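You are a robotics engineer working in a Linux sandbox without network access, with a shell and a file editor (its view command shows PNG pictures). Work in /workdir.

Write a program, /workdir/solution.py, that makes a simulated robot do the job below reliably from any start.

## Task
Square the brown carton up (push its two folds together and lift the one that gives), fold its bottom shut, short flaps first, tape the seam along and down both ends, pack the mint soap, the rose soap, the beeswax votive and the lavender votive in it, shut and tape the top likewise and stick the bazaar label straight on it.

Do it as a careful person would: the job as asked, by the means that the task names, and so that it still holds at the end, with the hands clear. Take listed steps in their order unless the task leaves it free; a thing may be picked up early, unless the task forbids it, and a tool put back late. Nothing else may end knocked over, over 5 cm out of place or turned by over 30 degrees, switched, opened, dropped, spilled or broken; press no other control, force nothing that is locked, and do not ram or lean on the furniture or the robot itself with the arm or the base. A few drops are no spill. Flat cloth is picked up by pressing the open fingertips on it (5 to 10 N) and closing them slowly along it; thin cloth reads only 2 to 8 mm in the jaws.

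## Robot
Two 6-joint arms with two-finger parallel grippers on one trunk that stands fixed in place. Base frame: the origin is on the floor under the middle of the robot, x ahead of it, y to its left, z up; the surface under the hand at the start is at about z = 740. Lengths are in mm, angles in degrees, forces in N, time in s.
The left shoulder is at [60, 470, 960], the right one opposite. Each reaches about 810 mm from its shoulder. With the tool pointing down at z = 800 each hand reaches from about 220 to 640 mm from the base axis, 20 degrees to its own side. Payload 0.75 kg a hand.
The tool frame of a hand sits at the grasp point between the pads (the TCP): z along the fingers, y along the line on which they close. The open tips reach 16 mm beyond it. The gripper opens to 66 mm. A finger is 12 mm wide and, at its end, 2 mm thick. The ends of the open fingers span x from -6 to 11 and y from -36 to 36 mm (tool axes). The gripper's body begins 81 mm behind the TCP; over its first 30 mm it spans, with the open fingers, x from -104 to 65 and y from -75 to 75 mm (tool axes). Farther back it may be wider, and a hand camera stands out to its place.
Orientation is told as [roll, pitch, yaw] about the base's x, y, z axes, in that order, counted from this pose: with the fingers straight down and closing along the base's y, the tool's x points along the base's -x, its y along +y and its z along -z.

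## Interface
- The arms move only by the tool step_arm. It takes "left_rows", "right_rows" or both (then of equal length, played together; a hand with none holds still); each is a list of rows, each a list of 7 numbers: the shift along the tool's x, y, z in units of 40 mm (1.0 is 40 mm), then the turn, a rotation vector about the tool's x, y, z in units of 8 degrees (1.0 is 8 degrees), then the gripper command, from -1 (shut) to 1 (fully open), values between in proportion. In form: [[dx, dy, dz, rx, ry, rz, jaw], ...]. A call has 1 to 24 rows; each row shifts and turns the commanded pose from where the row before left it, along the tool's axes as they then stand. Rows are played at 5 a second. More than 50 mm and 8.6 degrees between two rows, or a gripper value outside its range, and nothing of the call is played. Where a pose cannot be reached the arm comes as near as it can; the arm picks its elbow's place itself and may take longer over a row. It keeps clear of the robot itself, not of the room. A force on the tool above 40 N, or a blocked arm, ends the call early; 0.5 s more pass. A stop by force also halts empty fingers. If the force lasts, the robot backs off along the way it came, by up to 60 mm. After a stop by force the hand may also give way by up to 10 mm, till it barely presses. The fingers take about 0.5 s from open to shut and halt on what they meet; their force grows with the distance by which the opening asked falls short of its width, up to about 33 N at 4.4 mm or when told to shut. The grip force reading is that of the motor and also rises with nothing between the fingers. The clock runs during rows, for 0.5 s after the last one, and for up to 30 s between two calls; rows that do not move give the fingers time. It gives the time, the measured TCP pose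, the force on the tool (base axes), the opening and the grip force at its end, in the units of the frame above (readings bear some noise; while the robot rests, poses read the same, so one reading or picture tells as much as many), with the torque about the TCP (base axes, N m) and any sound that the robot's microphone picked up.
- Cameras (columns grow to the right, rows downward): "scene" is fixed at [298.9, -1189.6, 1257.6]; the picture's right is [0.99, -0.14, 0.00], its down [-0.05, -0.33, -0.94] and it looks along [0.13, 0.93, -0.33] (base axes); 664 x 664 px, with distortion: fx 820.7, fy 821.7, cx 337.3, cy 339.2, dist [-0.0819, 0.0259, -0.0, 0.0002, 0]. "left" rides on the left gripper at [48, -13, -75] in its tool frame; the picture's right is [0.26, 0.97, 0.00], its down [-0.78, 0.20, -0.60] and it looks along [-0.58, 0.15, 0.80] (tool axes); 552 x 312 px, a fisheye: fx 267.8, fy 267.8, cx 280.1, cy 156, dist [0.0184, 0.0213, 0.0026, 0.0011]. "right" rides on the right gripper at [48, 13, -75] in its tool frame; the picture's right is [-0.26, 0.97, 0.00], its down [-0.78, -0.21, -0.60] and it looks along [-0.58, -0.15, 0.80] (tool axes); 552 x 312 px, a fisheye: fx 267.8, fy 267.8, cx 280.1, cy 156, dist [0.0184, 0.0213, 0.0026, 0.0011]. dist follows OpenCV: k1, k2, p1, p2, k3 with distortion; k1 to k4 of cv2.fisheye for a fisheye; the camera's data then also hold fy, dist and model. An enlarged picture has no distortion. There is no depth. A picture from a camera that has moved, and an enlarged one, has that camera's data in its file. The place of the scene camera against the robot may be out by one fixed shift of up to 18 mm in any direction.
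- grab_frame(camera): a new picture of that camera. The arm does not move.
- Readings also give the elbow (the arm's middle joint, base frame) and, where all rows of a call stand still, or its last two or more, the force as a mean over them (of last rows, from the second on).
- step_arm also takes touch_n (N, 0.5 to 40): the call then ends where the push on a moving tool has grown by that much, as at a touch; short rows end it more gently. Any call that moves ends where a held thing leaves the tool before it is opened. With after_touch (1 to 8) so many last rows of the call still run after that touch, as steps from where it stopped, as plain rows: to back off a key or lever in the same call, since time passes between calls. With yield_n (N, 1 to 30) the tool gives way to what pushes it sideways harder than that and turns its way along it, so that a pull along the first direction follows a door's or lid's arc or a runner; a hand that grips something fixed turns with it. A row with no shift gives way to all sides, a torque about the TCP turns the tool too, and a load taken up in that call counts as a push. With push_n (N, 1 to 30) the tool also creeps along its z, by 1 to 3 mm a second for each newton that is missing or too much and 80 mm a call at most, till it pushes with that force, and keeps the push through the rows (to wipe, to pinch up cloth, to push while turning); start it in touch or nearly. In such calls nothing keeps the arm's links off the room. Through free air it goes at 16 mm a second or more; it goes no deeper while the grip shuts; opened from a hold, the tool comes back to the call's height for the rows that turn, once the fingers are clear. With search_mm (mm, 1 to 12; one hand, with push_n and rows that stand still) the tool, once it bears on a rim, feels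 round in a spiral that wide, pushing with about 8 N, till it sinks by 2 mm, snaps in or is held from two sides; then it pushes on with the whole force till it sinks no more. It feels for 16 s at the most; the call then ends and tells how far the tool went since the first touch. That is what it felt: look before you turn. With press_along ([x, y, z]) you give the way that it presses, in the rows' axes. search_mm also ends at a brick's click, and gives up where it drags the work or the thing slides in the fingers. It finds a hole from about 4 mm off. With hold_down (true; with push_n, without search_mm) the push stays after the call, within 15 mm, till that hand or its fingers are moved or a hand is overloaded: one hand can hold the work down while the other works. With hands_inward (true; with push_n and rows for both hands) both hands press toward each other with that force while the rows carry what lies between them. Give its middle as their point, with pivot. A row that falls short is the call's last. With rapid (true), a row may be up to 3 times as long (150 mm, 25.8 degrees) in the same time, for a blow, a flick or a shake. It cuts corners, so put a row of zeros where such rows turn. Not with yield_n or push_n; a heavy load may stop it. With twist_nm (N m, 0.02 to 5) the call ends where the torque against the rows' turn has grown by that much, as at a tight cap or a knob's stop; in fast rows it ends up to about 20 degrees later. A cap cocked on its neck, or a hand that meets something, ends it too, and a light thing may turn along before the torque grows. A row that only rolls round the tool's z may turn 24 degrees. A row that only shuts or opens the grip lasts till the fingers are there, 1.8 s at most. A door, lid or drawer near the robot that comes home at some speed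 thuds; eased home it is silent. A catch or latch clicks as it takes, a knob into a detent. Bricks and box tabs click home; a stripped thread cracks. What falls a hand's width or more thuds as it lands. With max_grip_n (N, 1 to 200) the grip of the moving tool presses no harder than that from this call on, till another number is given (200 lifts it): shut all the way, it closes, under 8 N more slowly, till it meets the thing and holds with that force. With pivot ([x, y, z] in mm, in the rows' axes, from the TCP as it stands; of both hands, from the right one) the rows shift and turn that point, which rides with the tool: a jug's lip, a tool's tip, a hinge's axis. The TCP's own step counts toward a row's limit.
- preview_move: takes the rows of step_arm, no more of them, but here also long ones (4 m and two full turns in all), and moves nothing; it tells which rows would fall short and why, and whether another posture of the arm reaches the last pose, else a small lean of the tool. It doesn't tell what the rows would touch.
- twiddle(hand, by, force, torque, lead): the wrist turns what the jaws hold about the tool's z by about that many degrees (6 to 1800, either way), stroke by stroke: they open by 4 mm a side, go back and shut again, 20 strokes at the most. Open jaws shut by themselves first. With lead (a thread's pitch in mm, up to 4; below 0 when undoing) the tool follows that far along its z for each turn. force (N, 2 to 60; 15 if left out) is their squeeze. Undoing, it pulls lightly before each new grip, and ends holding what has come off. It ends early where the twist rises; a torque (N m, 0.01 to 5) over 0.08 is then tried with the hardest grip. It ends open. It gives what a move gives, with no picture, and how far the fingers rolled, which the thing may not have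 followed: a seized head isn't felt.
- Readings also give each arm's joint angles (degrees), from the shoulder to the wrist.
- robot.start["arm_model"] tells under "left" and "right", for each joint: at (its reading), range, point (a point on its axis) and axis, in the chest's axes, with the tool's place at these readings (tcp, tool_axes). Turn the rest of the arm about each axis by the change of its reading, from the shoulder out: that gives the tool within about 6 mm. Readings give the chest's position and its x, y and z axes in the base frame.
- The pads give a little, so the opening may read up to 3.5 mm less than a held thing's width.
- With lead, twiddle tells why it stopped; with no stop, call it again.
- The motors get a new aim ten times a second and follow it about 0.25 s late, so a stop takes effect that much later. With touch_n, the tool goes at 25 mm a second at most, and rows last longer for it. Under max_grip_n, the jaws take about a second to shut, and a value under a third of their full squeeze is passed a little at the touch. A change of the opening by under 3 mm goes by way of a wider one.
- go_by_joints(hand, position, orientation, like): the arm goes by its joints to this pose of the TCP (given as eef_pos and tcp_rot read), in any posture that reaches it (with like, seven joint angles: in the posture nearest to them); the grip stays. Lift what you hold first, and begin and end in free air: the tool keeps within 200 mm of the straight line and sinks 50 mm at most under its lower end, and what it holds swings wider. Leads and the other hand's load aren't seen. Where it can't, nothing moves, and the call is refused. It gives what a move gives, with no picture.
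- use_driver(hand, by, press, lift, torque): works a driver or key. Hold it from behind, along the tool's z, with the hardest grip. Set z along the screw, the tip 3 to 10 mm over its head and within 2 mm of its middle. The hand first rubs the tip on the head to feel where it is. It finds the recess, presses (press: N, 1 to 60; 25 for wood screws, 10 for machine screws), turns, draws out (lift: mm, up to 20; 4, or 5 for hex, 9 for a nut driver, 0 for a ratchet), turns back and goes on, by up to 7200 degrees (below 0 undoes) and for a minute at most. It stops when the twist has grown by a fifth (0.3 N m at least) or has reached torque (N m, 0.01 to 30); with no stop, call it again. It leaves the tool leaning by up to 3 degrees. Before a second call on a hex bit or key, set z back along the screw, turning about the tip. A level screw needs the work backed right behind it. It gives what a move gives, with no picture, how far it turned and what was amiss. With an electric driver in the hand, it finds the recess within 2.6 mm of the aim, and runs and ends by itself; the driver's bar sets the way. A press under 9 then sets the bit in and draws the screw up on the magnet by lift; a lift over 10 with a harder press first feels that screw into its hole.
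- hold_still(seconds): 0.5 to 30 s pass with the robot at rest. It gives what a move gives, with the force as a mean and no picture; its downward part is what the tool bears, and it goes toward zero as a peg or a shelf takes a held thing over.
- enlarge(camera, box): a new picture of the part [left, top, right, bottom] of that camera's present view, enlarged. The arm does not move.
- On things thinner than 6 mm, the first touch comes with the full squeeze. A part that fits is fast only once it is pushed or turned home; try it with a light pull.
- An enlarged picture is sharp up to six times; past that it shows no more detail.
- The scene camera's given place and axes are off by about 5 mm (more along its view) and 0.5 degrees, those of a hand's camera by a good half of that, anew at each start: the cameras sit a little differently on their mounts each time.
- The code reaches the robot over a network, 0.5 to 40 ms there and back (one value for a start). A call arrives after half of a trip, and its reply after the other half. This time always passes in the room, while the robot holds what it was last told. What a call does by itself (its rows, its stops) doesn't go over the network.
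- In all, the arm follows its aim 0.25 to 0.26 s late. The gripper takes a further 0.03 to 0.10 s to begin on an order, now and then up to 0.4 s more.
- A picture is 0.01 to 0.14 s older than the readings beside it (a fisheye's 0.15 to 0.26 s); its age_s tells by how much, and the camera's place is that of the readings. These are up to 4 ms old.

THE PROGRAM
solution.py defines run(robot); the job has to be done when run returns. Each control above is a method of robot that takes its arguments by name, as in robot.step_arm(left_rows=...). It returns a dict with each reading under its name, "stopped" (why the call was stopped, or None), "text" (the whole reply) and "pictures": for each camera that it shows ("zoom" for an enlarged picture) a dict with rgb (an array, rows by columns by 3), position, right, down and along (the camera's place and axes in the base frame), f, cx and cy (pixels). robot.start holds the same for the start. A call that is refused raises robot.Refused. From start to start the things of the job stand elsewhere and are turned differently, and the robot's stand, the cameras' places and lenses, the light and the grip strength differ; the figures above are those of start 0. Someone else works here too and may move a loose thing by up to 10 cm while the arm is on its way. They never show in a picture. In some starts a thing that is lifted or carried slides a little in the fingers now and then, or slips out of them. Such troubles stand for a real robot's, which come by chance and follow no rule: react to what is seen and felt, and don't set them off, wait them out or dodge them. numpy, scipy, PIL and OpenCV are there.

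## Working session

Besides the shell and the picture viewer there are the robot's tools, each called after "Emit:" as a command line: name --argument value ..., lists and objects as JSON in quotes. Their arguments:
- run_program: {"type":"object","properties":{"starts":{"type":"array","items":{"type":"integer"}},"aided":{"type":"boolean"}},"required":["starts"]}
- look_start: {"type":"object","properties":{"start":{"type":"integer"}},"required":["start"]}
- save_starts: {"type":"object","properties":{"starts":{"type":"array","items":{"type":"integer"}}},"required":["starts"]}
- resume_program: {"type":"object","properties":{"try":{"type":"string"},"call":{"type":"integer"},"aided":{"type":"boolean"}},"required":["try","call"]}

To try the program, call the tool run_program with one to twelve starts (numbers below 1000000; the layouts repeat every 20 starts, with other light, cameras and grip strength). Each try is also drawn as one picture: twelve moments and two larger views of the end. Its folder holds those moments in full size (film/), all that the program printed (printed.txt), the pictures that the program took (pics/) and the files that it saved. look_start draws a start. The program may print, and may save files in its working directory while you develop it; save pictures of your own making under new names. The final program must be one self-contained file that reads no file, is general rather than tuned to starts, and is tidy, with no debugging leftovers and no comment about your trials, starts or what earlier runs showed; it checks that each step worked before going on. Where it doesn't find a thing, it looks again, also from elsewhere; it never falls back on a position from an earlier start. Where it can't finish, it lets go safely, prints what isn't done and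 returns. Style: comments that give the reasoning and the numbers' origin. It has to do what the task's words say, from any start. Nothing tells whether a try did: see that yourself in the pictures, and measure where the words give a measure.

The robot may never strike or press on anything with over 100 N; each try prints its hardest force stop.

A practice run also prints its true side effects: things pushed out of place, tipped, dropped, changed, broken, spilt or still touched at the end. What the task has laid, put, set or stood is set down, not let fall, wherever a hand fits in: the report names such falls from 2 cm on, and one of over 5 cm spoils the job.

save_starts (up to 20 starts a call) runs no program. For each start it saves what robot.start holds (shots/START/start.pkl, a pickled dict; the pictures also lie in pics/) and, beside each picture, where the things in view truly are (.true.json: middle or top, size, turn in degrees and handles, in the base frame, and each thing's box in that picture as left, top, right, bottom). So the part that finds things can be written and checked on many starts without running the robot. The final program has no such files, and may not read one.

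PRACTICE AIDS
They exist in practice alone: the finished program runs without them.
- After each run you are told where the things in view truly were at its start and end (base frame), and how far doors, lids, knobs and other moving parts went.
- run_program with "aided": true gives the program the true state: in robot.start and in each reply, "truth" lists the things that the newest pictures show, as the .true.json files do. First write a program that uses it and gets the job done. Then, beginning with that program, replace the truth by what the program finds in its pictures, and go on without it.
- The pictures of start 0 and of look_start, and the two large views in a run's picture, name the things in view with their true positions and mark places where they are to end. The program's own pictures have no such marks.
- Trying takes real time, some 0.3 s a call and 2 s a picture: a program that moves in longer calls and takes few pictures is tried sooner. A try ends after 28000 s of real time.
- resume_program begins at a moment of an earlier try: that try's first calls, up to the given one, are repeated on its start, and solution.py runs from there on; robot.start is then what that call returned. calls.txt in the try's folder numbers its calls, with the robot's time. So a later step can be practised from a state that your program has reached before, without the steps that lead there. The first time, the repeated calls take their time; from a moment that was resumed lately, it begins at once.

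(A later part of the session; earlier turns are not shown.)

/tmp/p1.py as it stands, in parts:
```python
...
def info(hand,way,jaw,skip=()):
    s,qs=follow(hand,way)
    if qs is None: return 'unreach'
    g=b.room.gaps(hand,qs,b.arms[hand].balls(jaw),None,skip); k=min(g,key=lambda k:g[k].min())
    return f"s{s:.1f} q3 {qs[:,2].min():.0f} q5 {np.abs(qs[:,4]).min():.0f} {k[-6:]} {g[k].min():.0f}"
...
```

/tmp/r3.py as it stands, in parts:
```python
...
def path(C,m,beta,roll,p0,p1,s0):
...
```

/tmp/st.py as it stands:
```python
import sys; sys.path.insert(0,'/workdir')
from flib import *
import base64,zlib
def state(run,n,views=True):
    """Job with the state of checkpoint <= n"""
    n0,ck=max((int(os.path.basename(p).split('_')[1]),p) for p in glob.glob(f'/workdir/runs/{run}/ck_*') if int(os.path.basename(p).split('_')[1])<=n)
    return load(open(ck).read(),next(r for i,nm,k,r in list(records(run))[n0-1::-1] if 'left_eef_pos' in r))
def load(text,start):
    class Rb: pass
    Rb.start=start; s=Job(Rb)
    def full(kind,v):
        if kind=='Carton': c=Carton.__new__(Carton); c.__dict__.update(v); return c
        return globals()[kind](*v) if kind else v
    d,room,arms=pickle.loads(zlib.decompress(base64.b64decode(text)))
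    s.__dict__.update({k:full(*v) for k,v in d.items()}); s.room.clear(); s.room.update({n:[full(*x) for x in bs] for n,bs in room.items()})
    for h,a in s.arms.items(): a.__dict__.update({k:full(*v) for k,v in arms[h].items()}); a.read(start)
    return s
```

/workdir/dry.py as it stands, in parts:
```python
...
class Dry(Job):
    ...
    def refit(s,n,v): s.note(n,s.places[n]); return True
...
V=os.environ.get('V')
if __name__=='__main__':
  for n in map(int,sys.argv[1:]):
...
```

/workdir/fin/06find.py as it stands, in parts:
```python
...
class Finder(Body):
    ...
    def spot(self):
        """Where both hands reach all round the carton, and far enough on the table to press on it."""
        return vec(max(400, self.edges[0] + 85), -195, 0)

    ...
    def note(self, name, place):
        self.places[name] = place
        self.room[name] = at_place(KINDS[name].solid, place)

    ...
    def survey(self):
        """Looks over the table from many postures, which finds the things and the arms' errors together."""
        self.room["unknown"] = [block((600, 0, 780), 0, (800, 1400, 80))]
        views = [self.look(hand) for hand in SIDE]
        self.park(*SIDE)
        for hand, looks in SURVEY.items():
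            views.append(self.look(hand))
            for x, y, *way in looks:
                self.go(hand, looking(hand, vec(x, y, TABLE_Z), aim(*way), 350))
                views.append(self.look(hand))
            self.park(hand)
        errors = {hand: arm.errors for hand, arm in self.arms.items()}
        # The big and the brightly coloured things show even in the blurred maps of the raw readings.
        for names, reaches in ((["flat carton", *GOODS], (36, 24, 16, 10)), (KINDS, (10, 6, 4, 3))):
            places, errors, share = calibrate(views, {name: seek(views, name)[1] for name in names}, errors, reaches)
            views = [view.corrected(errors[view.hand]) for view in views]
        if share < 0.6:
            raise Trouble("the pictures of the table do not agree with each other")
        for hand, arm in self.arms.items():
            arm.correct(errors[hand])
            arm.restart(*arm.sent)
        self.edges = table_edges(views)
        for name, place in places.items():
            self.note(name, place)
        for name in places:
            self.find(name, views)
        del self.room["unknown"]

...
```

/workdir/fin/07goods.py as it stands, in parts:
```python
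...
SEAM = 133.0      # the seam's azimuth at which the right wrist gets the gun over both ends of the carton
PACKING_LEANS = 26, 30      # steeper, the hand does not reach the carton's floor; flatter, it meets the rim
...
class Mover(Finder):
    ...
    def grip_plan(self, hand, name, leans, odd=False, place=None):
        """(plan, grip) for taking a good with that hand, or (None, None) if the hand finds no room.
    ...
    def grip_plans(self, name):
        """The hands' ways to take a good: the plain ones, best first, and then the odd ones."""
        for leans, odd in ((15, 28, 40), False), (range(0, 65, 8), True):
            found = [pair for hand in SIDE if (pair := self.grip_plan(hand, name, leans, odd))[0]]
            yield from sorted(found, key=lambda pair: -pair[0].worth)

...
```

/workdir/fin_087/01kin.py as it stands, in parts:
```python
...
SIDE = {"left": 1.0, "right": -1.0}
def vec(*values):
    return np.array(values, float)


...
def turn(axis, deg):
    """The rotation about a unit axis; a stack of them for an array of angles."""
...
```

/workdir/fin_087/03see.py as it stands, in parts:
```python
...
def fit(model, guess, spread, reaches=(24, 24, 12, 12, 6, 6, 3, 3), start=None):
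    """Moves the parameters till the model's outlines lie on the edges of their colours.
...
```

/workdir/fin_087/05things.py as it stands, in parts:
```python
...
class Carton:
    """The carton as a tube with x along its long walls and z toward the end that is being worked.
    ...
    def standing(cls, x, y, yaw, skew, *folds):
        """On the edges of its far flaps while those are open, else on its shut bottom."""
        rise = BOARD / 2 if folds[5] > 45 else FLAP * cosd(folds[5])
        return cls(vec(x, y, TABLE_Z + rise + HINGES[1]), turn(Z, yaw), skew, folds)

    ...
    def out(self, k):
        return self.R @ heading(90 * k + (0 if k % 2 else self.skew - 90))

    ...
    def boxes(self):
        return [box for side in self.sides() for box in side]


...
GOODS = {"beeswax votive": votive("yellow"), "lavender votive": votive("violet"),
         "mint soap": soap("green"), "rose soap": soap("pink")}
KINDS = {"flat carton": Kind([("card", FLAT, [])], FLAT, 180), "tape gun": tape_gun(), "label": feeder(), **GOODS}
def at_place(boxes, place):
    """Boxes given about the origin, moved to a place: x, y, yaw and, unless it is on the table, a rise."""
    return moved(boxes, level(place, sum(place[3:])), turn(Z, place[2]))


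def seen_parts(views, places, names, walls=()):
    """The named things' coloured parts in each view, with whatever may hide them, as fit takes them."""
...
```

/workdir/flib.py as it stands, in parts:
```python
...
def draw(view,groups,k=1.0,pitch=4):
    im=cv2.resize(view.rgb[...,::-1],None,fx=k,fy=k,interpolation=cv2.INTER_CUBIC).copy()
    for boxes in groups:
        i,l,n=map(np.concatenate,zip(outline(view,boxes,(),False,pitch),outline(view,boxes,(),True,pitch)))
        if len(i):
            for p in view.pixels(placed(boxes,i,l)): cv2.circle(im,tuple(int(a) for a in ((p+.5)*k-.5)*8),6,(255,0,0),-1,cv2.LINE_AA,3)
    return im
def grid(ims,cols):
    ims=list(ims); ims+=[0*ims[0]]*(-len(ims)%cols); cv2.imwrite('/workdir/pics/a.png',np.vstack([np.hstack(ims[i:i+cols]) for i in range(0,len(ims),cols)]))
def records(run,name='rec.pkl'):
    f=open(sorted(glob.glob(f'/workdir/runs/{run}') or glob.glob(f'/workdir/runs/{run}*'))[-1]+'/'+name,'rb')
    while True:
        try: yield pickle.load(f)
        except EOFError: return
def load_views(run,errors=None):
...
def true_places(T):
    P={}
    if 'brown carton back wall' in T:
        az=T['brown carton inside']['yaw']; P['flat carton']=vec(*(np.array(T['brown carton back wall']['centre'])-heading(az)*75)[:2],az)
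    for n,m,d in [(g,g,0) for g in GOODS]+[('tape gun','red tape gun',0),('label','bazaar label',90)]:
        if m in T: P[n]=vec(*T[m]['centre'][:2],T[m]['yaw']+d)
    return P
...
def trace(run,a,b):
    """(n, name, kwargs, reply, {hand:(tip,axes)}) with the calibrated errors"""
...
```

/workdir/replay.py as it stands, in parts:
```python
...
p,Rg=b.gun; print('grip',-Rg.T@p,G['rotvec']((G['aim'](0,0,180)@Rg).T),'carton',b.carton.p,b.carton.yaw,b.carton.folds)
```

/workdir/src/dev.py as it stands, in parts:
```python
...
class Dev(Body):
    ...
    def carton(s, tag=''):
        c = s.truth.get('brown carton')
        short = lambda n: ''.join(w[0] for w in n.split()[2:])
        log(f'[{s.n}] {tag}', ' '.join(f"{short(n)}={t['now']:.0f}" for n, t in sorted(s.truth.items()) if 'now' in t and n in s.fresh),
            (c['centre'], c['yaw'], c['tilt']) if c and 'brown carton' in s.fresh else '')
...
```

```bash
cd /tmp && cat > g4.py <<'E'
from st import *
run='088_start13'
s=state(run,552)
V=[v for v in load_views(run) if 553<=v.info['n']<=592]
ims=[]
for v in V:
    P=true_places(v.info['truth']); s.places.update({k:P[k] for k in GOODS if k in P})
    name='mint soap'
    f=fit(lambda x: seen_parts([v],{**s.places,name:x},[name],s.carton.boxes()),P[name],(20,20,15),(16,10,6,4,3))
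    print(v.info['n'],v.hand,f.x.round(),P[name],round(f.share,2),f.count,f.doubt)
    ims.append(draw(v,[at_place(KINDS[name].solid,f.x)]))
grid(ims[:6],2)
E
python3 g4.py
```

```text
558 right [370.  13. -30.] [367.  15. -30.] 0.97 28 [0.6 0.3 1.3]
561 right [368.  13. -30.] [367.  15. -30.] 0.83 19 [0.6 0.4 1.3]
567 left [369.  13. -31.] [366.  15. -30.] 0.95 39 [0.5 0.6 1.1]
573 right [369.  12. -30.] [366.  15. -30.] 0.83 19 [0.6 0.4 1.3]
579 left [370.  14. -31.] [366.  15. -30.] 0.98 42 [0.5 0.6 1.1]
585 right [369.  12. -30.] [366.  15. -30.] 0.83 19 [0.6 0.4 1.2]
591 left [369.  13. -31.] [366.  15. -30.] 0.95 41 [0.5 0.6 1.1]
```

View /workdir/pics/a.png

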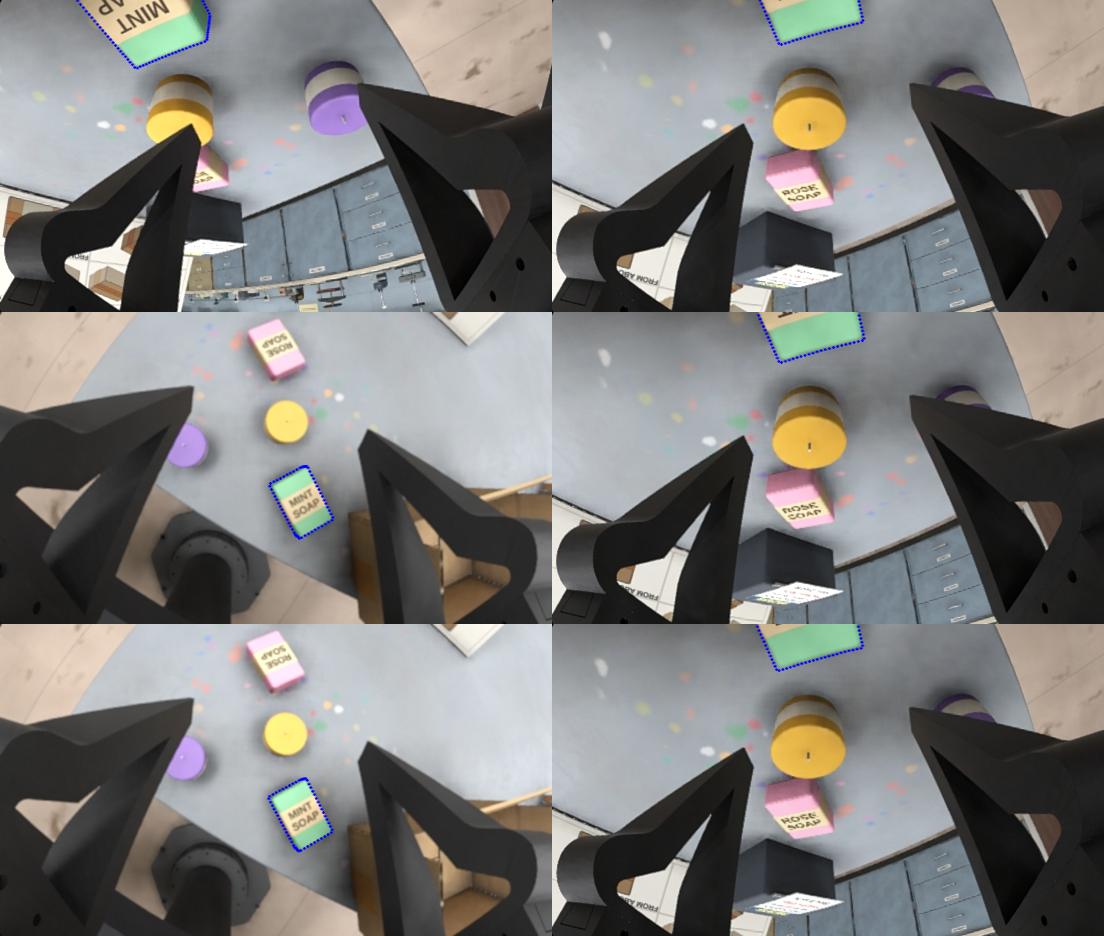

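```bash
cd /tmp && cat > g5.py <<'E'
from st import *
run='088_start13'
for n,name,k,r in records(run):
    if 552<=n<=576: print(n,name,[(h[0],len(k[h+'_rows'])) for h in SIDE if h+'_rows' in k],*( [vec(*r[h+'_eef_pos']).round() for h in SIDE]+[r['right_tcp_rot']] if 'left_eef_pos' in r else [k]))
s=state(run,552); print(s.places)
s.note('mint soap',vec(369,13,-31))
plan,grip=s.grip_plan('right','mint soap',PACKING_LEANS); print(grip,plan.gap,[r.p.round() for r in plan.way])
V=[v for v in load_views(run) if v.info['n'] in(573,)]
for v in V:
    print(s.refit('mint soap',[v]),s.places['mint soap'])
    f=fit(lambda x: seen_parts([v],{**s.places,'mint soap':x},['mint soap'],s.carton.boxes()),vec(369,13,-31),(20,20,15),(16,10,6,4,3)); print(f)
E
python3 g5.py; cat /workdir/replay.py | head -30
```

```text
552 step_arm [('l', 24)] [ 318.  246. 1088.] [ 315. -448. 1052.] [-1.4, -7.2, 39.5]
553 step_arm [('l', 1)] [ 318.  247. 1088.] [ 315. -448. 1052.] [-1.4, -7.2, 39.5]
554 step_arm [('r', 22)] [ 317.  247. 1088.] [337.  75. 831.] [-0.9, -25.9, 61.1]
555 step_arm [('r', 1)] [ 317.  247. 1088.] [338.  76. 831.] [-0.9, -26.1, 60.8]
556 step_arm [('r', 1)] [ 317.  247. 1088.] [338.  75. 831.] [-1.1, -26.1, 60.8]
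557 step_arm [('r', 1)] [ 317.  247. 1088.] [338.  76. 835.] [-0.8, -26.4, 60.6]
558 grab_frame [] {'camera': 'right'}
559 step_arm [('r', 3)] [ 317.  247. 1088.] [390.  51. 834.] [-1.2, -15.2, 59.6]
560 step_arm [('r', 1)] [ 317.  247. 1088.] [388.  54. 838.] [-1.2, -15.2, 59.9]
561 grab_frame [] {'camera': 'right'}
562 step_arm [('r', 6)] [ 317.  247. 1088.] [389.  61. 762.] [-0.8, -14.9, 60.4]
563 step_arm [('r', 3)] [ 317.  247. 1088.] [390.  63. 760.] [-0.8, -15.5, 60.3]
564 step_arm [('r', 9)] [ 317.  247. 1088.] [384.  51. 825.] [-0.8, -13.9, 60.5]
565 step_arm [('r', 23)] [ 317.  247. 1088.] [ 312. -449. 1055.] [-1.4, -7.9, 39.8]
566 step_arm [('l', 19)] [370.  86. 981.] [ 311. -449. 1054.] [-1.3, -7.8, 39.8]
567 grab_frame [] {'camera': 'left'}
568 step_arm [('l', 19)] [ 319.  246. 1088.] [ 311. -449. 1054.] [-1.3, -7.8, 39.8]
569 step_arm [('r', 23)] [ 319.  246. 1087.] [384.  56. 834.] [-0.8, -15.0, 60.1]
570 step_arm [('r', 1)] [ 319.  246. 1087.] [387.  55. 835.] [-1.2, -15.1, 60.0]
571 step_arm [('r', 1)] [ 319.  246. 1087.] [388.  54. 835.] [-1.5, -15.3, 60.1]
572 step_arm [('r', 1)] [ 319.  246. 1087.] [387.  52. 834.] [-1.4, -14.7, 59.8]
573 grab_frame [] {'camera': 'right'}
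574 step_arm [('r', 6)] [ 318.  246. 1087.] [393.  62. 768.] [-1.5, -15.7, 60.4]
575 step_arm [('r', 3)] [ 318.  247. 1087.] [393.  64. 768.] [-1.2, -16.4, 60.4]
576 step_arm [('r', 9)] [ 318.  247. 1087.] [389.  56. 836.] [-1.1, -15.5, 60.2]
{'label': array([628.1, 217.3,  -0.4]), 'beeswax votive': array([403. ,  94.5, -82.7]), 'mint soap': array([416.5, 243.9,   5.3]), 'rose soap': array([520. , 260.6, -87. ]), 'lavender votive': array([ 354.5,  151.8, -135.3]), 'tape gun': array([ 518.9, -451.5,   11. ])}
"""replay.py run N : state of the program after call N, from the nearest earlier checkpoint -> cks/run_N.txt"""
import sys,os,pickle,glob,re,shutil,copy
run,N=sys.argv[1],int(sys.argv[2]); D=f'/workdir/runs/{run}'
def items(p):
    f=open(p,'rb')
    try:
        while 1: yield pickle.load(f)
    except EOFError: pass
REC_={n:(name,k,r) for n,name,k,r in items(D+'/rec.pkl')}; PIC={v['n']:v for v in items(D+'/views.pkl')}
n0,ck=max((int(os.path.basename(p).split('_')[1]),p) for p in glob.glob(D+'/ck_*') if int(os.path.basename(p).split('_')[1])<=N)
os.makedirs('/tmp/rp',exist_ok=True); os.makedirs('/workdir/cks',exist_ok=True); os.chdir('/tmp/rp')
src=re.sub(r"STATE = '.*'",lambda m:f"STATE = '{open(ck).read()}'",open(D+'/solution.py').read())
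G={'__name__':'sol'}; exec(compile(src,'sol','exec'),G)
class Done(BaseException): pass
class R:
    Refused=type('Refused',(Exception,),{}); n=n0
    start=next(REC_[i][2] for i in range(n0,0,-1) if 'left_eef_pos' in REC_[i][2])
    def __getattr__(s,name):
        def f(**k):
            if R.n==N: raise Done
            R.n+=1; nm,k0,r=REC_[R.n]
            if nm!=name or len(k.get('right_rows',[]))!=len(k0.get('right_rows',[])): print('DIVERGED',R.n,name,nm); raise Done
            r=dict(r)
            if R.n in PIC: r['pictures']={PIC[R.n]['hand']:PIC[R.n]['pic']}
            return r
        return f
B=[]; init=G['Dev'].__init__
def i2(s,robot): init(s,robot); B.append(s)
G['Dev'].__init__=i2; G['Dev'].snap=lambda s,*a:setattr(s,'n',s.n) 
try: G['run'](R())Traceback (most recent call last):
  File "/tmp/g5.py", line 7, in <module>
    plan,grip=s.grip_plan('right','mint soap',PACKING_LEANS); print(grip,plan.gap,[r.p.round() for r in plan.way])
                                                                         ^^^^^^^^
AttributeError: 'NoneType' object has no attribute 'gap'
```

```bash
cd /tmp && cat > g6.py <<'E'
from st import *
for arg in sys.argv[1:]:
    run,g,h,lo,hi=arg.split(':'); print(arg); c0=None
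    for n,name,k,r,o in trace(run,int(lo),int(hi)):
        T=[t for t in r['truth'] if t['name'].startswith(g)]
        if not T or h+'_rows' not in k: continue
        t=T[0]; c=vec(*t['centre'])
        if c0 is None: c0,Rs=c,turn(Z,t['yaw'])
        tip,A=o[h]
        print(n,len(k[h+'_rows']),'tip',((tip-c0)@Rs).round(),'z',(A[:,2]@Rs).round(2)*100,'y',(A[:,1]@Rs).round(2)*100,r[h+'_opening'],'thing',((c-c0)@Rs).round(),t['yaw'],r['stopped'])
E
python3 g6.py 088_start17:mint:left:424:434 088_start1:rose:right:66:84
```

```text
088_start17:mint:left:424:434
426 13 tip [ 5. -3. 63.] z [-48.  27. -84.] y [-87.   0.  50.] 58.9 thing [0. 0. 0.] 157.0 None
427 1 tip [ 6. -3. 61.] z [-48.  27. -84.] y [-87.  -0.  50.] 58.9 thing [0. 0. 0.] 157.0 None
428 1 tip [ 7. -3. 62.] z [-48.  28. -83.] y [-87.  -0.  50.] 58.9 thing [0. 0. 0.] 157.0 None
429 1 tip [ 9. -3. 62.] z [-47.  27. -84.] y [-87.  -0.  49.] 58.9 thing [0. 0. 0.] 157.0 None
431 6 tip [-11.   6.   7.] z [-50.  28. -82.] y [-86.  -2.  51.] 58.9 thing [-9.  1.  0.] 156.0 None
432 3 tip [-17.  10.  17.] z [-52.  28. -81.] y [-84.  -1.  54.] 0.2 thing [-39.   5.   0.] 156.0 None
433 8 tip [ 8. -4. 64.] z [-48.  27. -83.] y [-87.  -0.  50.] 65.9 thing [-38.   6.   0.] 156.0 None
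434 14 tip [ 16. -34. 202.] z [-58. -25. -78.] y [-39.  92.  -1.] 65.9 thing [-38.   6.   0.] 156.0 None
088_start1:rose:right:66:84
67 18 tip [-10.  10.  64.] z [ 31. -40. -86.] y [94.  1. 34.] 59.2 thing [0. 0. 0.] 38.0 None
68 1 tip [-10.   5.  63.] z [ 31. -40. -86.] y [94.  1. 34.] 59.2 thing [0. 0. 0.] 38.0 None
69 1 tip [-12.   5.  61.] z [ 30. -41. -86.] y [94.  1. 33.] 59.2 thing [0. 0. 0.] 38.0 None
70 1 tip [-10.   7.  68.] z [ 31. -41. -86.] y [94. -0. 34.] 59.2 thing [0. 0. 0.] 38.0 None
72 6 tip [11. -8. 27.] z [ 36. -41. -84.] y [92.  1. 39.] 58.8 thing [13. -3.  0.] 40.0 None
73 3 tip [ 10. -10.  16.] z [ 35. -41. -84.] y [92. -1. 38.] 0.0 thing [39. -5.  0.] 39.0 None
74 9 tip [-12.   8.  65.] z [ 31. -40. -86.] y [94. -1. 34.] 66.1 thing [36. -5.  0.] 39.0 None
75 15 tip [  9. -42. 202.] z [ 58.  24. -77.] y [ 37. -93.  -1.] 66.1 thing [36. -5.  0.] 39.0 None
77 14 tip [23. -1. 66.] z [ 49. -26. -83.] y [86.  3. 50.] 58.9 thing [36. -5.  0.] 39.0 None
78 1 tip [22. -2. 66.] z [ 48. -26. -83.] y [87.  3. 50.] 58.9 thing [36. -5.  0.] 39.0 None
79 1 tip [23. -2. 66.] z [ 49. -26. -83.] y [86.  3. 50.] 58.9 thing [36. -5.  0.] 39.0 None
81 6 tip [ 43. -12.   5.] z [ 49. -28. -83.] y [86.  1. 51.] 58.9 thing [46. -6.  0.] 36.0 None
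82 3 tip [ 47. -14.   8.] z [ 50. -28. -82.] y [85.  1. 52.] 23.0 thing [66. -8.  0.] 36.0 None
83 8 tip [20. -4. 58.] z [ 47. -28. -84.] y [87.  0. 49.] 65.7 thing [67. -9.  0.] 35.0 None
84 16 tip [ 31. -46. 203.] z [ 63.   3. -78.] y [   3. -100.   -1.] 65.7 thing [67. -9.  0.] 35.0 None
```

```bash
cd /workdir && cp -r fin fin_088 && cat > /tmp/g7.py <<'E'
from st import *
def job(L):
    run=f'088_start{L}' if os.path.exists(f'/workdir/runs/088_start{L}') else f'087_start{L}'
    n=int(glob.glob(f'/workdir/runs/{run}/ck_*_0.txt')[0].split('_')[-2]); return state(run,n)
if __name__=='__main__':
  for L in map(int,sys.argv[1:]):
    s=job(L); out=[]
    for name in GOODS:
        f=lambda p:'none' if p is None else f"{p[0].hand[0]}{tuple(p[1])} g{p[0].gap:.0f} w{p[0].worth:.0f}".replace(' ','',3)
        a=next(s.grip_plans(name),None)
        flat=s.room.pop('flat carton'); s.room['carton']=Carton.standing(*s.spot[:2],SEAM,90,0,-30,0,-30,90,90,90,90).boxes()
        b=next(s.grip_plans(name),None); s.room['flat carton']=flat; del s.room['carton']
        plain=lambda p:p and p[1].side==0 and p[1].beyond==0 and p[1].lean in(15,28,40) and p[0].gap>=8
        if not plain(b): out.append(f"{name[:4]} {s.places[name].round()} now {f(a)} then {f(b)}")
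    print(L,' | '.join(out),flush=True)
E
cd /tmp; (python3 g7.py 0 1 2 3 4 5 6 7 8 9 > g7a.txt &  python3 g7.py 10 11 12 13 14 15 16 17 18 19 > g7b.txt; wait); cat g7a.txt g7b.txt
```

```text
0 lave [570.  73. -88.] now l(24,-20,130,0) g10 w3 then l(24,-20,130,0) g10 w3
1 rose [ 598. -129.   38.] now r(24,20,-90,0) g13 w5 then none
2 lave [599.  83. -91.] now l(40,0,90,0) g3 w-0 then l(40,0,90,0) g3 w-0
3 mint [ 625. -147.  -44.] now r(28,0,90,0) g23 w11 then r(32,10,90,16) g-1 w-9
4 lave [591. -58. -86.] now r(28,0,120,0) g29 w10 then none | mint [404.   4.  10.] now l(28,0,-90,0) g23 w11 then l(28,0,-90,0) g4 w3 | rose [502. 141.  17.] now l(24,0,-90,-16) g5 w2 then l(24,0,-90,-16) g5 w2
5 
6 mint [487. -52. -88.] now l(24,-20,90,0) g13 w5 then l(16,-30,90,16) g7 w-5
7 rose [606. 212. -74.] now l(15,0,90,0) g3 w0 then l(15,0,90,0) g3 w0
8 
9 lave [356. -51. -88.] now r(28,0,-120,0) g17 w11 then r(40,0,45,0) g3 w-2
10 bees [555.   9. -88.] now r(40,0,150,0) g25 w9 then l(24,20,20,0) g1 w-5
11 
12 lave [605.  50. -92.] now l(24,30,20,0) g4 w-4 then l(24,30,20,0) g4 w-4
13 lave [646.  99. -91.] now l(32,30,40,0) g3 w-7 then l(32,30,40,0) g3 w-7
14 
15 mint [321. -83.   2.] now l(28,0,-90,0) g23 w11 then r(32,10,-90,-16) g5 w-3 | rose [333.   3.  66.] now l(15,0,-90,0) g9 w6 then l(28,0,-90,0) g7 w5
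16 
17 mint [578.  28. -23.] now l(16,30,-90,0) g9 w-1 then l(16,30,-90,0) g9 w-1
18 bees [553.  27. -90.] now r(40,0,135,0) g28 w7 then l(40,0,90,0) g6 w2 | lave [618. -82. -90.] now r(40,0,150,0) g30 w9 then r(32,0,110,0) g2 w-0 | mint [374.  37.  33.] now r(28,0,90,0) g23 w10 then l(15,0,-90,0) g3 w1 | rose [476. 143.  52.] now l(15,0,-90,0) g4 w2 then l(15,0,-90,0) g4 w2
19 mint [349. -97. -58.] now r(28,0,-90,0) g23 w10 then none
```

```bash
cd /workdir && awk '/\[88[0-9]\]/{f=1} f' runs/088_start3/log.txt | grep -v " see \[" | head -40 | cut -c1-170; cat fin/10tape.py
```

```text
    [884] is_taped False 0
    [906] fit_gun (array([-46., -17.,  -9.,  49.,   1.,   0.]), np.float64(0.74)) 0
  [906] lay_strip
    [910] fit_gun (array([-46., -18.,  -7.,  52.,  -0.,  -0.]), np.float64(0.69)) 0
    [920] press_wall 11.75 1
  [921] heard snap, rip
    [931] fit_gun (array([-48., -18.,  -7.,  51.,  -0.,   0.]), np.float64(0.64)) 0
    [931] steer -9 0
    [938] fit_gun (array([-50., -17.,  -5.,  49.,   0.,  -3.]), np.float64(0.51)) 0
    [938] steer -13 0
    [948] fit_gun (array([-50., -17.,  -5.,  45.,   0.,  -2.]), np.float64(0.52)) 0
    [948] steer -25 0
    [955] press_wall -10.5 2
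  [956] heard rip, snap, rip
  [957] heard snap
  [959] heard thud
  [959] STOP stopped in row 24 (right hand): the held thing left the tool; the commanded pose
[959] trouble in shut and tape the top : the right hand was stopped: stopped in row 24 (right hand): the held thing left the tool; the commanded pose is now the measured 
[981] SKIP shut and tape the top the tape gun is not to be seen
[984] t=2007 shut and tape the top | inside nan -45.0 tilt nan walls [87.5, 87.5, 92.5] bottom [89.7, 89.7, 90.0, 90.0] top [90.2, 90.2, 90.3, 90.1]
  [985] peel_label
    [1003] see_label (np.float64(1.2623450402133471), np.float64(132.46689049622114), array([ 402.4, -193.4,  844.8]), {'centre': [429.0, -177.0, 969.0], 'yaw': -136.0, '
    [1027] see_label (np.float64(-0.6638856713700534), np.float64(132.46689049622114), array([ 402.4, -193.4,  844.8]), {'centre': [414.0, -149.0, 845.0], 'yaw': -138.0, 
[1029] t=2099 DONE


# ---------------------------------------------------------------- taping

GUN_Z = 769.0      # the middle of the lying gun, about which the next two points are given
GRIP, ROLLER = vec(-48, -17.3, -5), vec(141.5, -50.5, 0)
GUN_LEAN, GUN_DROOP = 42.0, 11.0      # lifted, the gun sinks between the pads till its handle meets the palm
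GUN_SAG = vec(0, -0.35, -0.2, 0, 0, 0)
GUN_BALLS = np.array([(36, 9, 0, 58), (135, -45, 0, 32), (95, -25, 0, 32), (-140, -17, 0, 20), (-100, -17, 0, 20)], float)

# The roller's way as (along the seam, above the top, the gun's tilt, forces along and down); its radius is 12.
# Tape sticks only to a wall that the roller meets first, and the blade clears the far corner only from -60 on.
END_WALL, TAPE_DOWN = LONG / 2 + BOARD, 52.0      # the leaflet shows the tape half way down the ends
STRIP_START = [(-150, 20, 15), (-145, -TAPE_DOWN, 15), (-122, -TAPE_DOWN, 15), (-122, -10, 12)]
STRIP_MIDDLE = [(-50, 5, -8, 1, 4), (0, 5, -15, 1, 4), (90, 5, -15, 1, 4), (88, 6, -60, 0, 2)]
STRIP_END = [(122, 0, -62), (122, -45, -62), (152, -45, -60), (160, 30, -52), (140, 70, -40)]
CREEP = 5.0      # pressed on a wall, the gun creeps sideways between the pads by 0 to 10 mm, always to the same side


def gun_way(place):
    """The right hand's way to the lying gun's handle, from behind, and up with it."""
    p, R = level(place, GUN_Z) + turn(Z, place[2]) @ GRIP, aim(place[2], GUN_LEAN, 180)
    return [Row(p - R[:, 2] * 70 + Z * 30, R, 50), Row(p - R[:, 2] * 40, R), Row(p, R), Row(p + Z * 75, R)]


def gun_in_hand(x):
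    """The gun's middle and axes in the tool's frame, from the grip's place on it and the tool's turns against it."""
    axes = (from_rotvec(vec(x[4], 0, x[5])) @ aim(0, x[3], 180)).T
    return -axes @ x[:3], axes


def tape_contrast(view, c):
    """By what share the colour along the strip differs from the card's on both sides; NaN where it is not seen.

    Bare card gives under 0.05. Tape gives 0.3 to 0.8, and down to 0.1 where glare bleaches it.
    """
    marks = np.r_[np.arange(-TAPE_DOWN, -7, 3) - END_WALL, np.arange(-105, 106, 3), np.arange(7, TAPE_DOWN + 1, 3) + END_WALL]
    along, down = np.clip(marks, -END_WALL, END_WALL), np.maximum(np.abs(marks) - END_WALL, 0)
    middles = c.top + np.outer(along, c.R[:, 0]) - np.outer(down, Z)
    across = np.add.outer((-36, -13, 13, 36), np.arange(-4, 5))      # the tape is 48 wide, and the seam is left out
    pixels = view.pixels(middles[:, None] + np.outer(across, c.R[:, 1]))
    colours = [sample(np.where(view.blind, np.nan, np.log(channel + 10)), pixels) for channel in cv2.split(np.float32(view.rgb))]
    bands = np.median(np.reshape(colours, (3, len(marks), *across.shape)), -1)
    facing = (down == 0) | (np.sign(along) * ((view.p - middles) @ c.R[:, 0]) > 60)
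    return np.where(facing, norm((bands @ vec(-0.5, 0.5, 0.5, -0.5)).T), np.nan)


class Taper(Folder):
    """Works the tape gun with the right hand."""

    def __init__(self, robot):
        super().__init__(robot)
        self.gun, self.gun_place = gun_in_hand(vec(*GRIP, GUN_LEAN + GUN_DROOP, 0, 0)), None
        self.mark, self.aside = None, 0.0      # where the roller is wanted, and how far across the seam to aim for that
        self.flaws = []

    def fit_gun(self):
        """How the gun sits in the fingers; a strong grip lets it droop less."""
        arm, view = self.right, self.look("right")

        def model(x):
            p, R = gun_in_hand(x)
            p, R = arm.at + arm.axes @ (p - R @ Z * GUN_Z), arm.axes @ R
            return [(view, colour, moved(boxes, p, R), moved(screens, p, R)) for colour, boxes, screens in KINDS["tape gun"].parts]

        return max((fit(model, (*GRIP, GUN_LEAN + droop, 0, 0), (8, 1, 4, 6, 2, 2)) for droop in (GUN_DROOP, 5, -1)),
                   key=lambda found: found.share)

    def see_gun_in_hand(self):
        """Notes how the gun sits in the fingers; tells whether it is there."""
        arm, found = self.right, self.fit_gun()
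        self.gun = p, R = gun_in_hand(found.x)
        arm.load = np.column_stack([p + GUN_BALLS[:, :3] @ R.T, GUN_BALLS[:, 3]])
        return 16 < arm.opening < 28 and found.count > 20

    def take_gun(self):
        for _ in range(4):
            self.find("tape gun")
            place = self.places["tape gun"]
            self.begin(self.choose("right", [(gun_way(place), 0)], 50, ("tape gun",)), "grip the tape gun")
            if self.find("tape gun", [self.look("right")]) > 12 or norm(self.right.p - gun_way(place)[0].p) > 1:
                continue
            way = gun_way(self.places["tape gun"])
            self.move("right", way[1], speed=80)
            self.settle("right")
            self.move("right", way[2], speed=80)
            self.move("right", Row(jaw=SHUT), STAY, STAY, STAY, max_grip_n=200)
            if 16 < self.right.opening < 28:      # the handle is 22 thick
                self.right.bias = self.right.bias + GUN_SAG
                if not self.move("right", way[3], STAY, speed=80, may_stop=True) and self.see_gun_in_hand():
                    self.gun_place = self.places["tape gun"] if self.gun_place is None else self.gun_place
                    self.forget("tape gun")
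                    return
                self.move("right", way[2])
                self.drop_gun()
            self.move("right", Row(jaw=50), STAY, *way[1::-1])
        raise Trouble("the tape gun could not be taken")

    def drop_gun(self):
        self.right.bias, self.right.load = self.right.bias - GUN_SAG, NO_LOAD

    def put_gun(self):
        """Lays the gun where it was. Its nose lands first, and it turns level between the pads."""
        p, R = self.gun
        grip = -R.T @ p
        way = gun_way(self.gun_place + level(turn(Z, self.gun_place[2]) @ (grip - GRIP), 0))
        if self.right.opening > 10:      # else it has slipped out
            self.begin(self.choose("right", [([way[3]], 0)], 22), "lay the tape gun down")
            self.move("right", Row(way[2].p + Z * ((grip - GRIP)[2] + 9)), speed=60)
            self.feel("right", -Z, 21, lag=2)
            self.move("right", Row(jaw=50), STAY, STAY)
            self.drop_gun()
            self.move("right", Row(self.right.p + Z * 6), *way[1::-1], speed=80)
        else:
            self.drop_gun()
        self.note("tape gun", self.gun_place)
        self.find("tape gun", [self.look("right")])

    def rolling(self, along, up, tilt, push_along=0.0, push_down=0.0):
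        """The tool's pose for a mark of the roller's way."""
        e, (p, R) = self.carton.out(1) @ turn(Z, 90), self.gun
        nose, back = e * sind(tilt) - Z * cosd(tilt), -e * cosd(tilt) - Z * sind(tilt)
        axes = np.column_stack([nose, back, np.cross(nose, back)]) @ R.T
        roller = self.carton.top + e * along + np.cross(Z, e) * self.aside + Z * up
        return Row(roller - axes @ (p + R @ ROLLER), axes, SHUT, e * push_along - Z * push_down)

    def roller(self, p, R):
        """The roller's place as (along, across, up) with the gun sitting like that in the fingers."""
        return (self.right.at + self.right.axes @ (p + R @ ROLLER) - self.carton.top) @ self.carton.R

    def roll(self, *marks, speed=50.0):
        """Takes the roller through the marks, and gives its place."""
        way = []
        for a, b in zip([self.mark, *marks], marks):
            # The gun turns about its roller, which straight legs of the tool follow only if they are short.
            a, b = (np.pad(vec(*mark), (0, 5 - len(mark))) for mark in (a, b))
            way += [self.rolling(*mark) for mark in np.linspace(a, b, int(abs(a[2] - b[2]) / 6) + 2)[1:]]
        self.move("right", *way, speed=speed)
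        self.mark = marks[-1]
        return self.roller(*self.gun)

    def steer(self):
        """Aims the roller back over the seam; tape that runs over 17 mm beside it does not hold."""
        found = self.fit_gun()
        off = self.roller(*gun_in_hand(found.x) if sound(found) else self.gun)[1]
        self.aside -= np.clip(off + CREEP, -12, 12)

    def press_wall(self, mark, opening):
        """Presses the roller on an end wall till the handle prises the jaws 1 mm apart; gives the mark for that.

        The tape needs about 3 N. The force reading cannot tell that, but the grip gives way at about 4.
        """
        along, up, tilt = mark
        for force in np.arange(3, 15, 1.25):
            # Where the gun lies flat, it tips as the grip gives, and its roller would sink.
            mark = along, up + force / 2 * (tilt < 0), tilt, -force * np.sign(along)
            self.roll(mark, mark, speed=30)
            if self.right.opening > opening + 1:
                break
        return mark

    def holding_plan(self, strip):
        """The left hand's way to press the carton down behind the roller, clear of the gun at the far wall."""
        c = self.carton
        points, radii = arm_balls("right", strip.qs[-len(strip.qs) // 3::2], self.right.balls(22))
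        other = points.reshape(-1, 3), np.tile(radii, len(points))
        options = []
        for along, yaw, lean, roll in product((35, 15, -5), range(0, 60, 10), (45, 55, 65), (180, 0)):
            R = aim(c.yaw + 90 + yaw, lean, roll)
            options.append(([tip_row(c.by_hinge(3, inward, up, along), R, SHUT, -Z * force)
                             for inward, up, force in ((-20, 60, 0), (58, 25, 0), (58, 3, 0), (58, 3, 13))], along / 10))
        return self.choose("left", options, SHUT, ("carton",), other=other)

    def is_taped(self):
        """Whether the tape runs without a gap from one end wall to the other."""
        c, shown = self.carton, 0.0
        if min(c.folds[[1, 3]]) < 78:
            return False
        for right, left in ((0, 165), (-30, 135)):
            for hand, toward, end in (("right", right, -1), ("left", left, 1)):
                self.park(*set(SIDE) - {hand})
                view = self.look_at(hand, c.top + c.R[:, 0] * END_WALL * end, 270, c.yaw + toward, 52)
                shown = np.fmax(shown, tape_contrast(view, c))
            # A narrow gap is blurred, but still shows as a dip.
            if shown.min() > 0.12 and (shown[3:-3] > 0.55 * np.minimum(shown[:-6], shown[6:])).all():
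                return True
        return False

    def seal(self):
        """Shuts the long flaps and tapes them; a strip with a gap is covered by another."""
        for _ in range(4):
            if self.is_taped():
                return
            self.shut_long_flaps()
            self.take_gun()
            self.lay_strip()
            self.put_gun()
            self.park("left")
            self.see_carton({}, {1: 45, 3: 45}, looks=END_LOOKS)
        if min(self.carton.folds[[1, 3]]) < 78:
            raise Trouble("the tape does not hold the flaps")
        if not self.is_taped():
            self.flaws.append("one strip of tape has a gap")

    def lay_strip(self):
        """Lays tape from the near end wall over the seam and down the far one, while the left hand holds the carton."""
        self.aside, marks = -CREEP, STRIP_START + STRIP_MIDDLE + STRIP_END
        plan = self.choose("right", [([self.rolling(*mark) for mark in marks], 0)], 22, ("carton",))
        self.begin(plan, "run the tape gun over the carton")
        hold = self.holding_plan(plan)
        if hold is None or not self.see_gun_in_hand():
            raise Trouble("the tape cannot be laid")
        self.heard, self.mark = "", STRIP_START[0]
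        self.roll(STRIP_START[1], speed=80)
        self.settle("right")
        opening = self.right.opening
        force = self.press_wall(STRIP_START[2], opening)[3]
        wall = self.roll((*STRIP_START[3], force), speed=30)[0]
        # Pressed on the wall, the roller jumps forward as it tops the corner. It is set down close to that.
        for up in range(-6, 25, 3):
            if self.roll((STRIP_START[3][0], up, 10, force))[0] > wall + 14:
                break
        self.roll((-98, up, 8), (-98, 5, 5, 0, 4), (-96, 5, 5, 0, 4), speed=25)
        self.steer()
        self.roll(*STRIP_MIDDLE[:2])
        # Half the strip holds the flaps while the left hand moves round behind the roller.
        self.move("left", Row(push=NIL), Row(self.left.p + Z * 30), speed=80)
        self.go("left", hold.way[0], hold.qs[0])
        self.roll(*STRIP_MIDDLE[2:])
        self.steer()
        self.move("left", *hold.way[1:], STAY)
        top = max(self.roll((92, 6, -60, 1, 2))[2], 8)
        for along in range(96, 150, 4):
            if top - self.roll((along, 6, -60, 1, 2))[2] > 5:
                break
        # The roller has dropped off the corner. The tape bridges the gap only if the wall is met close below that.
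        up = -11 - self.roll((along, 0, -62))[2]
        self.steer()
        along, up, *rest = self.press_wall((STRIP_END[0][0], up, -62), opening)
        self.roll((along, up - 48, *rest), speed=20)
        self.roll(*STRIP_END[2:], speed=60)
        # The tape rips as it comes off the roll and snaps where it ends; the carton is not let go while it hangs on it.
        if self.heard.rfind("snap") <= self.heard.rfind("rip"):
            self.roll((120, 130, -30), speed=60)
        self.move("left", Row(push=NIL), *hold.way[1::-1], speed=80)
```

```bash
cd /workdir && for s in 3 6 8 10 11 13 15 16 17 19 1 7; do echo "== $s"; grep -E "lay_strip|press_wall|heard|steer|contrast|fit_gun" runs/088_start$s/log.txt | sed 's/^ *//; s/  */ /g; s/\[[0-9]*\] lay_strip/\nS/; s/\[[0-9]*\] //; s/press_wall/pw/; s/heard /H:/; s/steer \(-*[0-9]*\) 0/a\1/; s/contrast //; s/fit_gun (array(\[//; s/\]), np.float64(/ /; s/)) 0/|/; s/\., */ /g; s/\/0//g' | tr '\n' ' ' | sed 's/ S /\n S /g' | cut -c1-330; echo; done; cat /tmp/d4.py
```

```text
== 3
-45 -17 -9 52 1 0. 0.76| 
 S -54 -18 -5 53 -0 -0. 0.64| pw 10.5 0 -56 -18 -5 53 -0 0. 0.58| a-4 -59 -17 -3 52 -0 -4. 0.54| a-9 -59 -17 -4 50 0 -1. 0.55| a-17 pw -11.75 2 H:snap right 51 24 - left - 14/8 69 -47 -17 -8 48 1 0. 0.78| 
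 S -47 -17 -6 52 -0 -0. 0.68| pw 10.5 1 H:snap, rip -49 -18 -6 51 -0 -0. 0.61| a-9 -52 -17 -4 49 0 -4. 0.51| a-16 -50 -17 -6 48 -1 -1. 0.49| a-26 pw -10.5 2 H:snap, rip H:rip, snap right 53 41 - left - 10 15 right 56 37 - left - 11/31 11 -46 -17 -9 49 1 0. 0.74| 
 S -46 -18 -7 52 -0 -0. 0.69| pw 11.75 1 H:snap, rip -48 -18 -7 51 -0 0. 0.64| a-9 -50 -17 -5 49 0 -3. 0.51| a-13 -50 -17 -5 45 0 -2. 0.52| a-25 pw -10.5 2 H:rip, snap, rip H:snap H:thud 

== 6
-45 -18 -8 52 1 0. 0.74| 
 S -44 -17 -7 53 -0 0. 0.76| pw 8.0 1 -46 -17 -7 52 0 -0. 0.7| a-6 -47 -16 -6 53 -0 -3. 0.72| a-6 -47 -16 -6 52 -0 -1. 0.71| a-10 pw -11.75 1 H:snap right 52 27/3 - left - 17 61 -47 -18 -8 52 1 0. 0.73| 
 S -51 -17 -6 52 -0 -0. 0.65| pw 9.25 1 H:snap, rip, rip -53 -17 -7 52 -1 0. 0.63| a-4 -56 -17 -4 51 -1 -5. 0.6| a-11 -54 -17 -6 51 -1 0. 0.47| a-17 pw -9.25 0 H:rip, snap, rip H:snap right 56 44 - left - 12 62 

== 8
-49 -17 -8 47 1 0. 0.72| 
 S -50 -17 -6 52 0 -0. 0.6| pw 14.25 0 -52 -17 -6 52 -0 0. 0.57| a-2 -54 -16 -4 51 -1 -4. 0.55| a-5 -55 -17 -3 50 -1 -2. 0.55| a-9 pw -14.25 2 H:snap right 56 22 - left - 11 67 -49 -17 -6 43 1 0. 0.75| 
 S -48 -17 -4 43 1 -0. 0.69| H:snap, rip pw 13.0 2 H:snap, rip -50 -17 -4 42 1 -0. 0.67| a-7 -50 -17 -5 43 1 -1. 0.69| a-8 -50 -17 -5 42 1 -1. 0.66| a-13 pw -11.75 2 H:rip, snap, rip H:snap right 60 40/2 - left - 12/16 72 right 54 53/2 - left - 11/40 61 -48 -17 -8 45 1 0. 0.76| 
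 S -49 -17 -6 53 0 -0. 0.61| pw 13.0 1 H:snap, rip -51 -17 -5 52 0 0. 0.6| a-5 -54 -17 -3 51 -0 -3. 0.5| a-9 -54 -17 -3 47 -0 -2. 0.53| a-21 pw -13.0 2 H:rip, snap, rip H:snap right 45 11 - left - 11/17 74 right 53 53/1 - left - 11/39 59 

== 10
-47 -18 -6 43 2 0. 0.77| 
 S -50 -16 -4 44 1 -0. 0.71| pw 11.75 0 -52 -16 -5 41 1 0. 0.63| a-14 -55 -17 -1 39 -1 -4. 0.55| a-20 -54 -17 -1 37 0 -2. 0.53| a-29 pw -14.25 2 H:snap right 59 19/2 - left - 9/26 66 -47 -17 -7 43 2 0. 0.78| 
 S -46 -18 -6 44 1 1. 0.64| pw 13.0 1 H:snap, rip -48 -17 -4 43 1 0. 0.68| a-1 -49 -16 -4 44 -1 -3. 0.69| a-3 -51 -17 -1 42 -0 -2. 0.52| a-11 pw -11.75 2 H:rip, snap, rip H:snap right 62 54/4 - left - 9/28 53 right 56 46 - left - 10/40 46 

== 11
-48 -17 -9 52 0 -0. 0.77| 
 S -46 -17 -8 53 0 0. 0.6| pw 11.75 0 -48 -17 -8 52 0 0. 0.64| a-3 -51 -17 -5 51 -0 -4. 0.64| a-10 -51 -17 -6 51 -0 -2. 0.51| a-12 pw -14.25 1 H:snap right 55 22 - left - 2 59 

== 13
-47 -18 -9 52 1 0. 0.73| 
 S -47 -15 -6 51 -1 -2. 0.54| pw 9.25 0 -48 -15 -6 51 -1 -2. 0.56| a-6 -49 -17 -7 51 0 -3. 0.61| a-8 -54 -18 -1 50 -1 -4. 0.57| a-9 pw -13.0 2 H:snap right 64 25 - left - 6 69 -48 -17 -8 52 1 -0. 0.73| 
 S -47 -18 -6 52 0 0. 0.64| pw 9.25 1 H:snap, rip -50 -15 -5 51 -1 -2. 0.51| a-4 -50 -17 -6 51 -0 -3. 0.62| a-11 -51 -16 -5 51 -1 -2. 0.58| a-12 pw -14.25 2 H:rip, snap, rip H:snap right 49 11 - left - 6/12 72 right 51 40/3 - left - 10/33 57 

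== 15
-48 -18 -11 50 0 0. 0.71| 
 S -48 -17 -11 50 -0 -0. 0.62| pw 8.0 0 -50 -18 -10 50 -0 0. 0.6| a-3 -49 -18 -3 45 -2 -1. 0.67| a-15 -51 -16 -10 45 0 -1. 0.54| a-24 pw -11.75 0 H:snap right 51 21/1 - left - 10/23 1 right 53 42 - left - 13/38 1 -45 -18 -9 52 0 0. 0.73| 
 S -45 -17 -8 52 0 -0. 0.68| pw 8.0 0 -47 -17 -8 52 0 0. 0.67| a-5 -47 -16 -8 52 -1 -4. 0.63| a-5 -49 -15 -6 51 -0 -2. 0.68| a-9 pw -10.5 1 H:snap right 51 20/1 - left - 10/15 66 -46 -18 -11 51 1 0. 0.76| 
 S -45 -18 -10 51 -0 -0. 0.65| pw 8.0 1 H:snap, rip, rip -47 -18 -10 51 -0 0. 0.66| a-6 -50 -17 -7 49 -0 -4. 0.48| a-9 -49 -17 -8 47 0 -2. 0.51| a-21 pw -9.25 0 H:snap right 53 45 - left - 15 2 right 55 52 - left - 11/35 3 -47 -18 -12 50 0 0. 0.76| 
 S -47 -18 -11 50 -0 -0. 0.64| pw 8.0 1 H:snap, rip, rip -48 -18 -11 50 -0 0. 0.64| a-7 -51 -17 -9 49 -0 -4. 0.53| a-13 -53 -16 -6 47 -2 -3. 0.54| a-17 pw -9.25 0 H:snap right 54 41 - left - 7 1 right 54 48 - left - 11/34 4 -46 -18 -10 52 0 0. 0.79| 
 S -46 -18 -9 52 -0 -0. 0.67| pw 14.25 1 H:snap, rip -49 -18 -10 50 -0 1. 0.66| a-6 -50 -17 -8 50 -0 -4. 0.54| a-11 -53 -16 -6 49 -2 -2. 0.55| a-14 pw -11.75 1 H:rip, snap, rip H:snap right 55 41 - left - 9 48 

== 16
-48 -18 -9 46 1 0. 0.78| 
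 S -48 -18 -6 49 0 -0. 0.61| pw 13.0 0 -51 -17 -6 48 -0 -1. 0.53| a-1 -51 -16 -7 49 -1 -3. 0.55| a-4 -52 -17 -6 47 0 -2. 0.56| a-13 pw -14.25 2 H:snap right 71 20/1 - left - 24/23 58 right 67 34 - left - 10/40 68 

== 17
-47 -17 -8 52 1 -0. 0.77| 
 S -46 -18 -7 53 0 1. 0.69| pw 10.5 0 -49 -17 -7 53 0 1. 0.67| a-6 -49 -17 -7 52 1 -1. 0.56| a-11 -49 -17 -7 49 1 -1. 0.52| a-19 pw -14.25 1 H:snap right 69 23 - left - 19/9 67 -50 -17 -7 53 0 -0. 0.74| 
 S -48 -17 -5 53 0 -0. 0.65| pw 11.75 1 H:snap, rip, rip -51 -17 -5 53 0 0. 0.62| a-4 -48 -17 -8 54 1 -1. 0.51| a-9 -56 -17 1 49 -1 -3. 0.46| a-18 pw -14.25 2 H:rip, snap, rip H:snap right 60 39/1 - left - 7 54 right 57 42 - left - 9/36 41 

== 19
-48 -18 -7 48 1 1. 0.76| 
 S -48 -17 -5 53 -0 -0. 0.66| pw 14.25 0 -51 -15 -4 52 -1 -1. 0.54| a-7 -53 -17 -3 51 -0 -3. 0.58| a-15 -52 -16 -5 52 -1 -1. 0.51| a-15 pw -14.25 2 H:snap right 51 25 - left - 12 66 -46 -18 -7 43 1 1. 0.72| 
 S -46 -18 -5 43 1 -0. 0.7| pw 13.0 1 H:snap, rip -48 -18 -4 43 1 0. 0.68| a-3 -50 -16 -2 43 -1 -4. 0.73| a-6 -50 -16 -3 42 -0 -2. 0.62| a-12 pw -11.75 2 H:rip, snap, rip H:snap right 61 38 - left - 17/11 65 

== 1
-44 -18 -11 45 2 0. 0.74| 
 S -45 -17 -6 44 0 -1. 0.7| pw 13.0 0 -48 -17 -6 43 -0 -1. 0.67| a-6 -46 -17 -9 44 1 -2. 0.54| a-12 -46 -17 -9 43 1 -1. 0.51| a-19 pw -14.25 2 H:snap right 56 20 - left - 8 68 

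== 7
-48 -17 -10 50 0 -1. 0.71| 
 S -53 -17 -6 51 0 -1. 0.58| pw 9.25 0 -55 -16 -6 50 -1 -1. 0.61| a-3 -60 -16 -2 49 -1 -4. 0.51| a-8 -61 -17 -1 49 -1 -4. 0.54| a-10 pw -14.25 1 H:snap right 60 25 - left - 16/6 71 -44 -17 -9 49 1 -0. 0.75| 
 S -48 -17 -4 53 0 -1. 0.67| pw 10.5 1 H:snap, rip -49 -17 -4 52 0 0. 0.63| a-5 -47 -17 -7 52 1 -1. 0.51| a-11 -49 -17 -4 50 1 -0. 0.54| a-21 pw -14.25 2 H:rip, snap, rip H:snap right 56 29 - left - 11 68 

import sys; sys.path.insert(0,'/tmp'); from d2 import *
for run in sys.argv[1:]:
    tr={t[0]:t for t in pickle.load(open(f'/workdir/runs/{run}/tape.pkl','rb'))}; T={}; line=''; prev=None; lines=[]
    for n,name,k,r in records(run):
        T.update({t['name']:t for t in r.get('truth') or []})
        if n in tr:
            m=tr[n][1]; tag={(-122,-52,15,3):'w0',(-122,-10,12):'w1',(0,5,-15):'mid',(92,6,-60):'end',(122,-8,-62,-3):'f0',(122,-8,-62,-8):'f8',(122,-52,-62):'f1'}
            tag=tag.get(tuple(m[:4])) or tag.get(tuple(m[:3]))
            if tag:
                w,phi,yw,rl,c,tilt,az=row(T)
                if tag=='w0': line=f'{run[9:]}:{n} '
                line+=f'{tag} {w[0]:.0f},{w[1]:.0f},{w[2]:.0f}(d{w[2]-tr[n][2][2]:.0f}) p{phi:.0f} '+(f'y{yw:.0f} r{rl:.0f} ' if tag in('mid','f1') else '')+'| '
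                if tag=='f1': print(line,tr[n][4])
```

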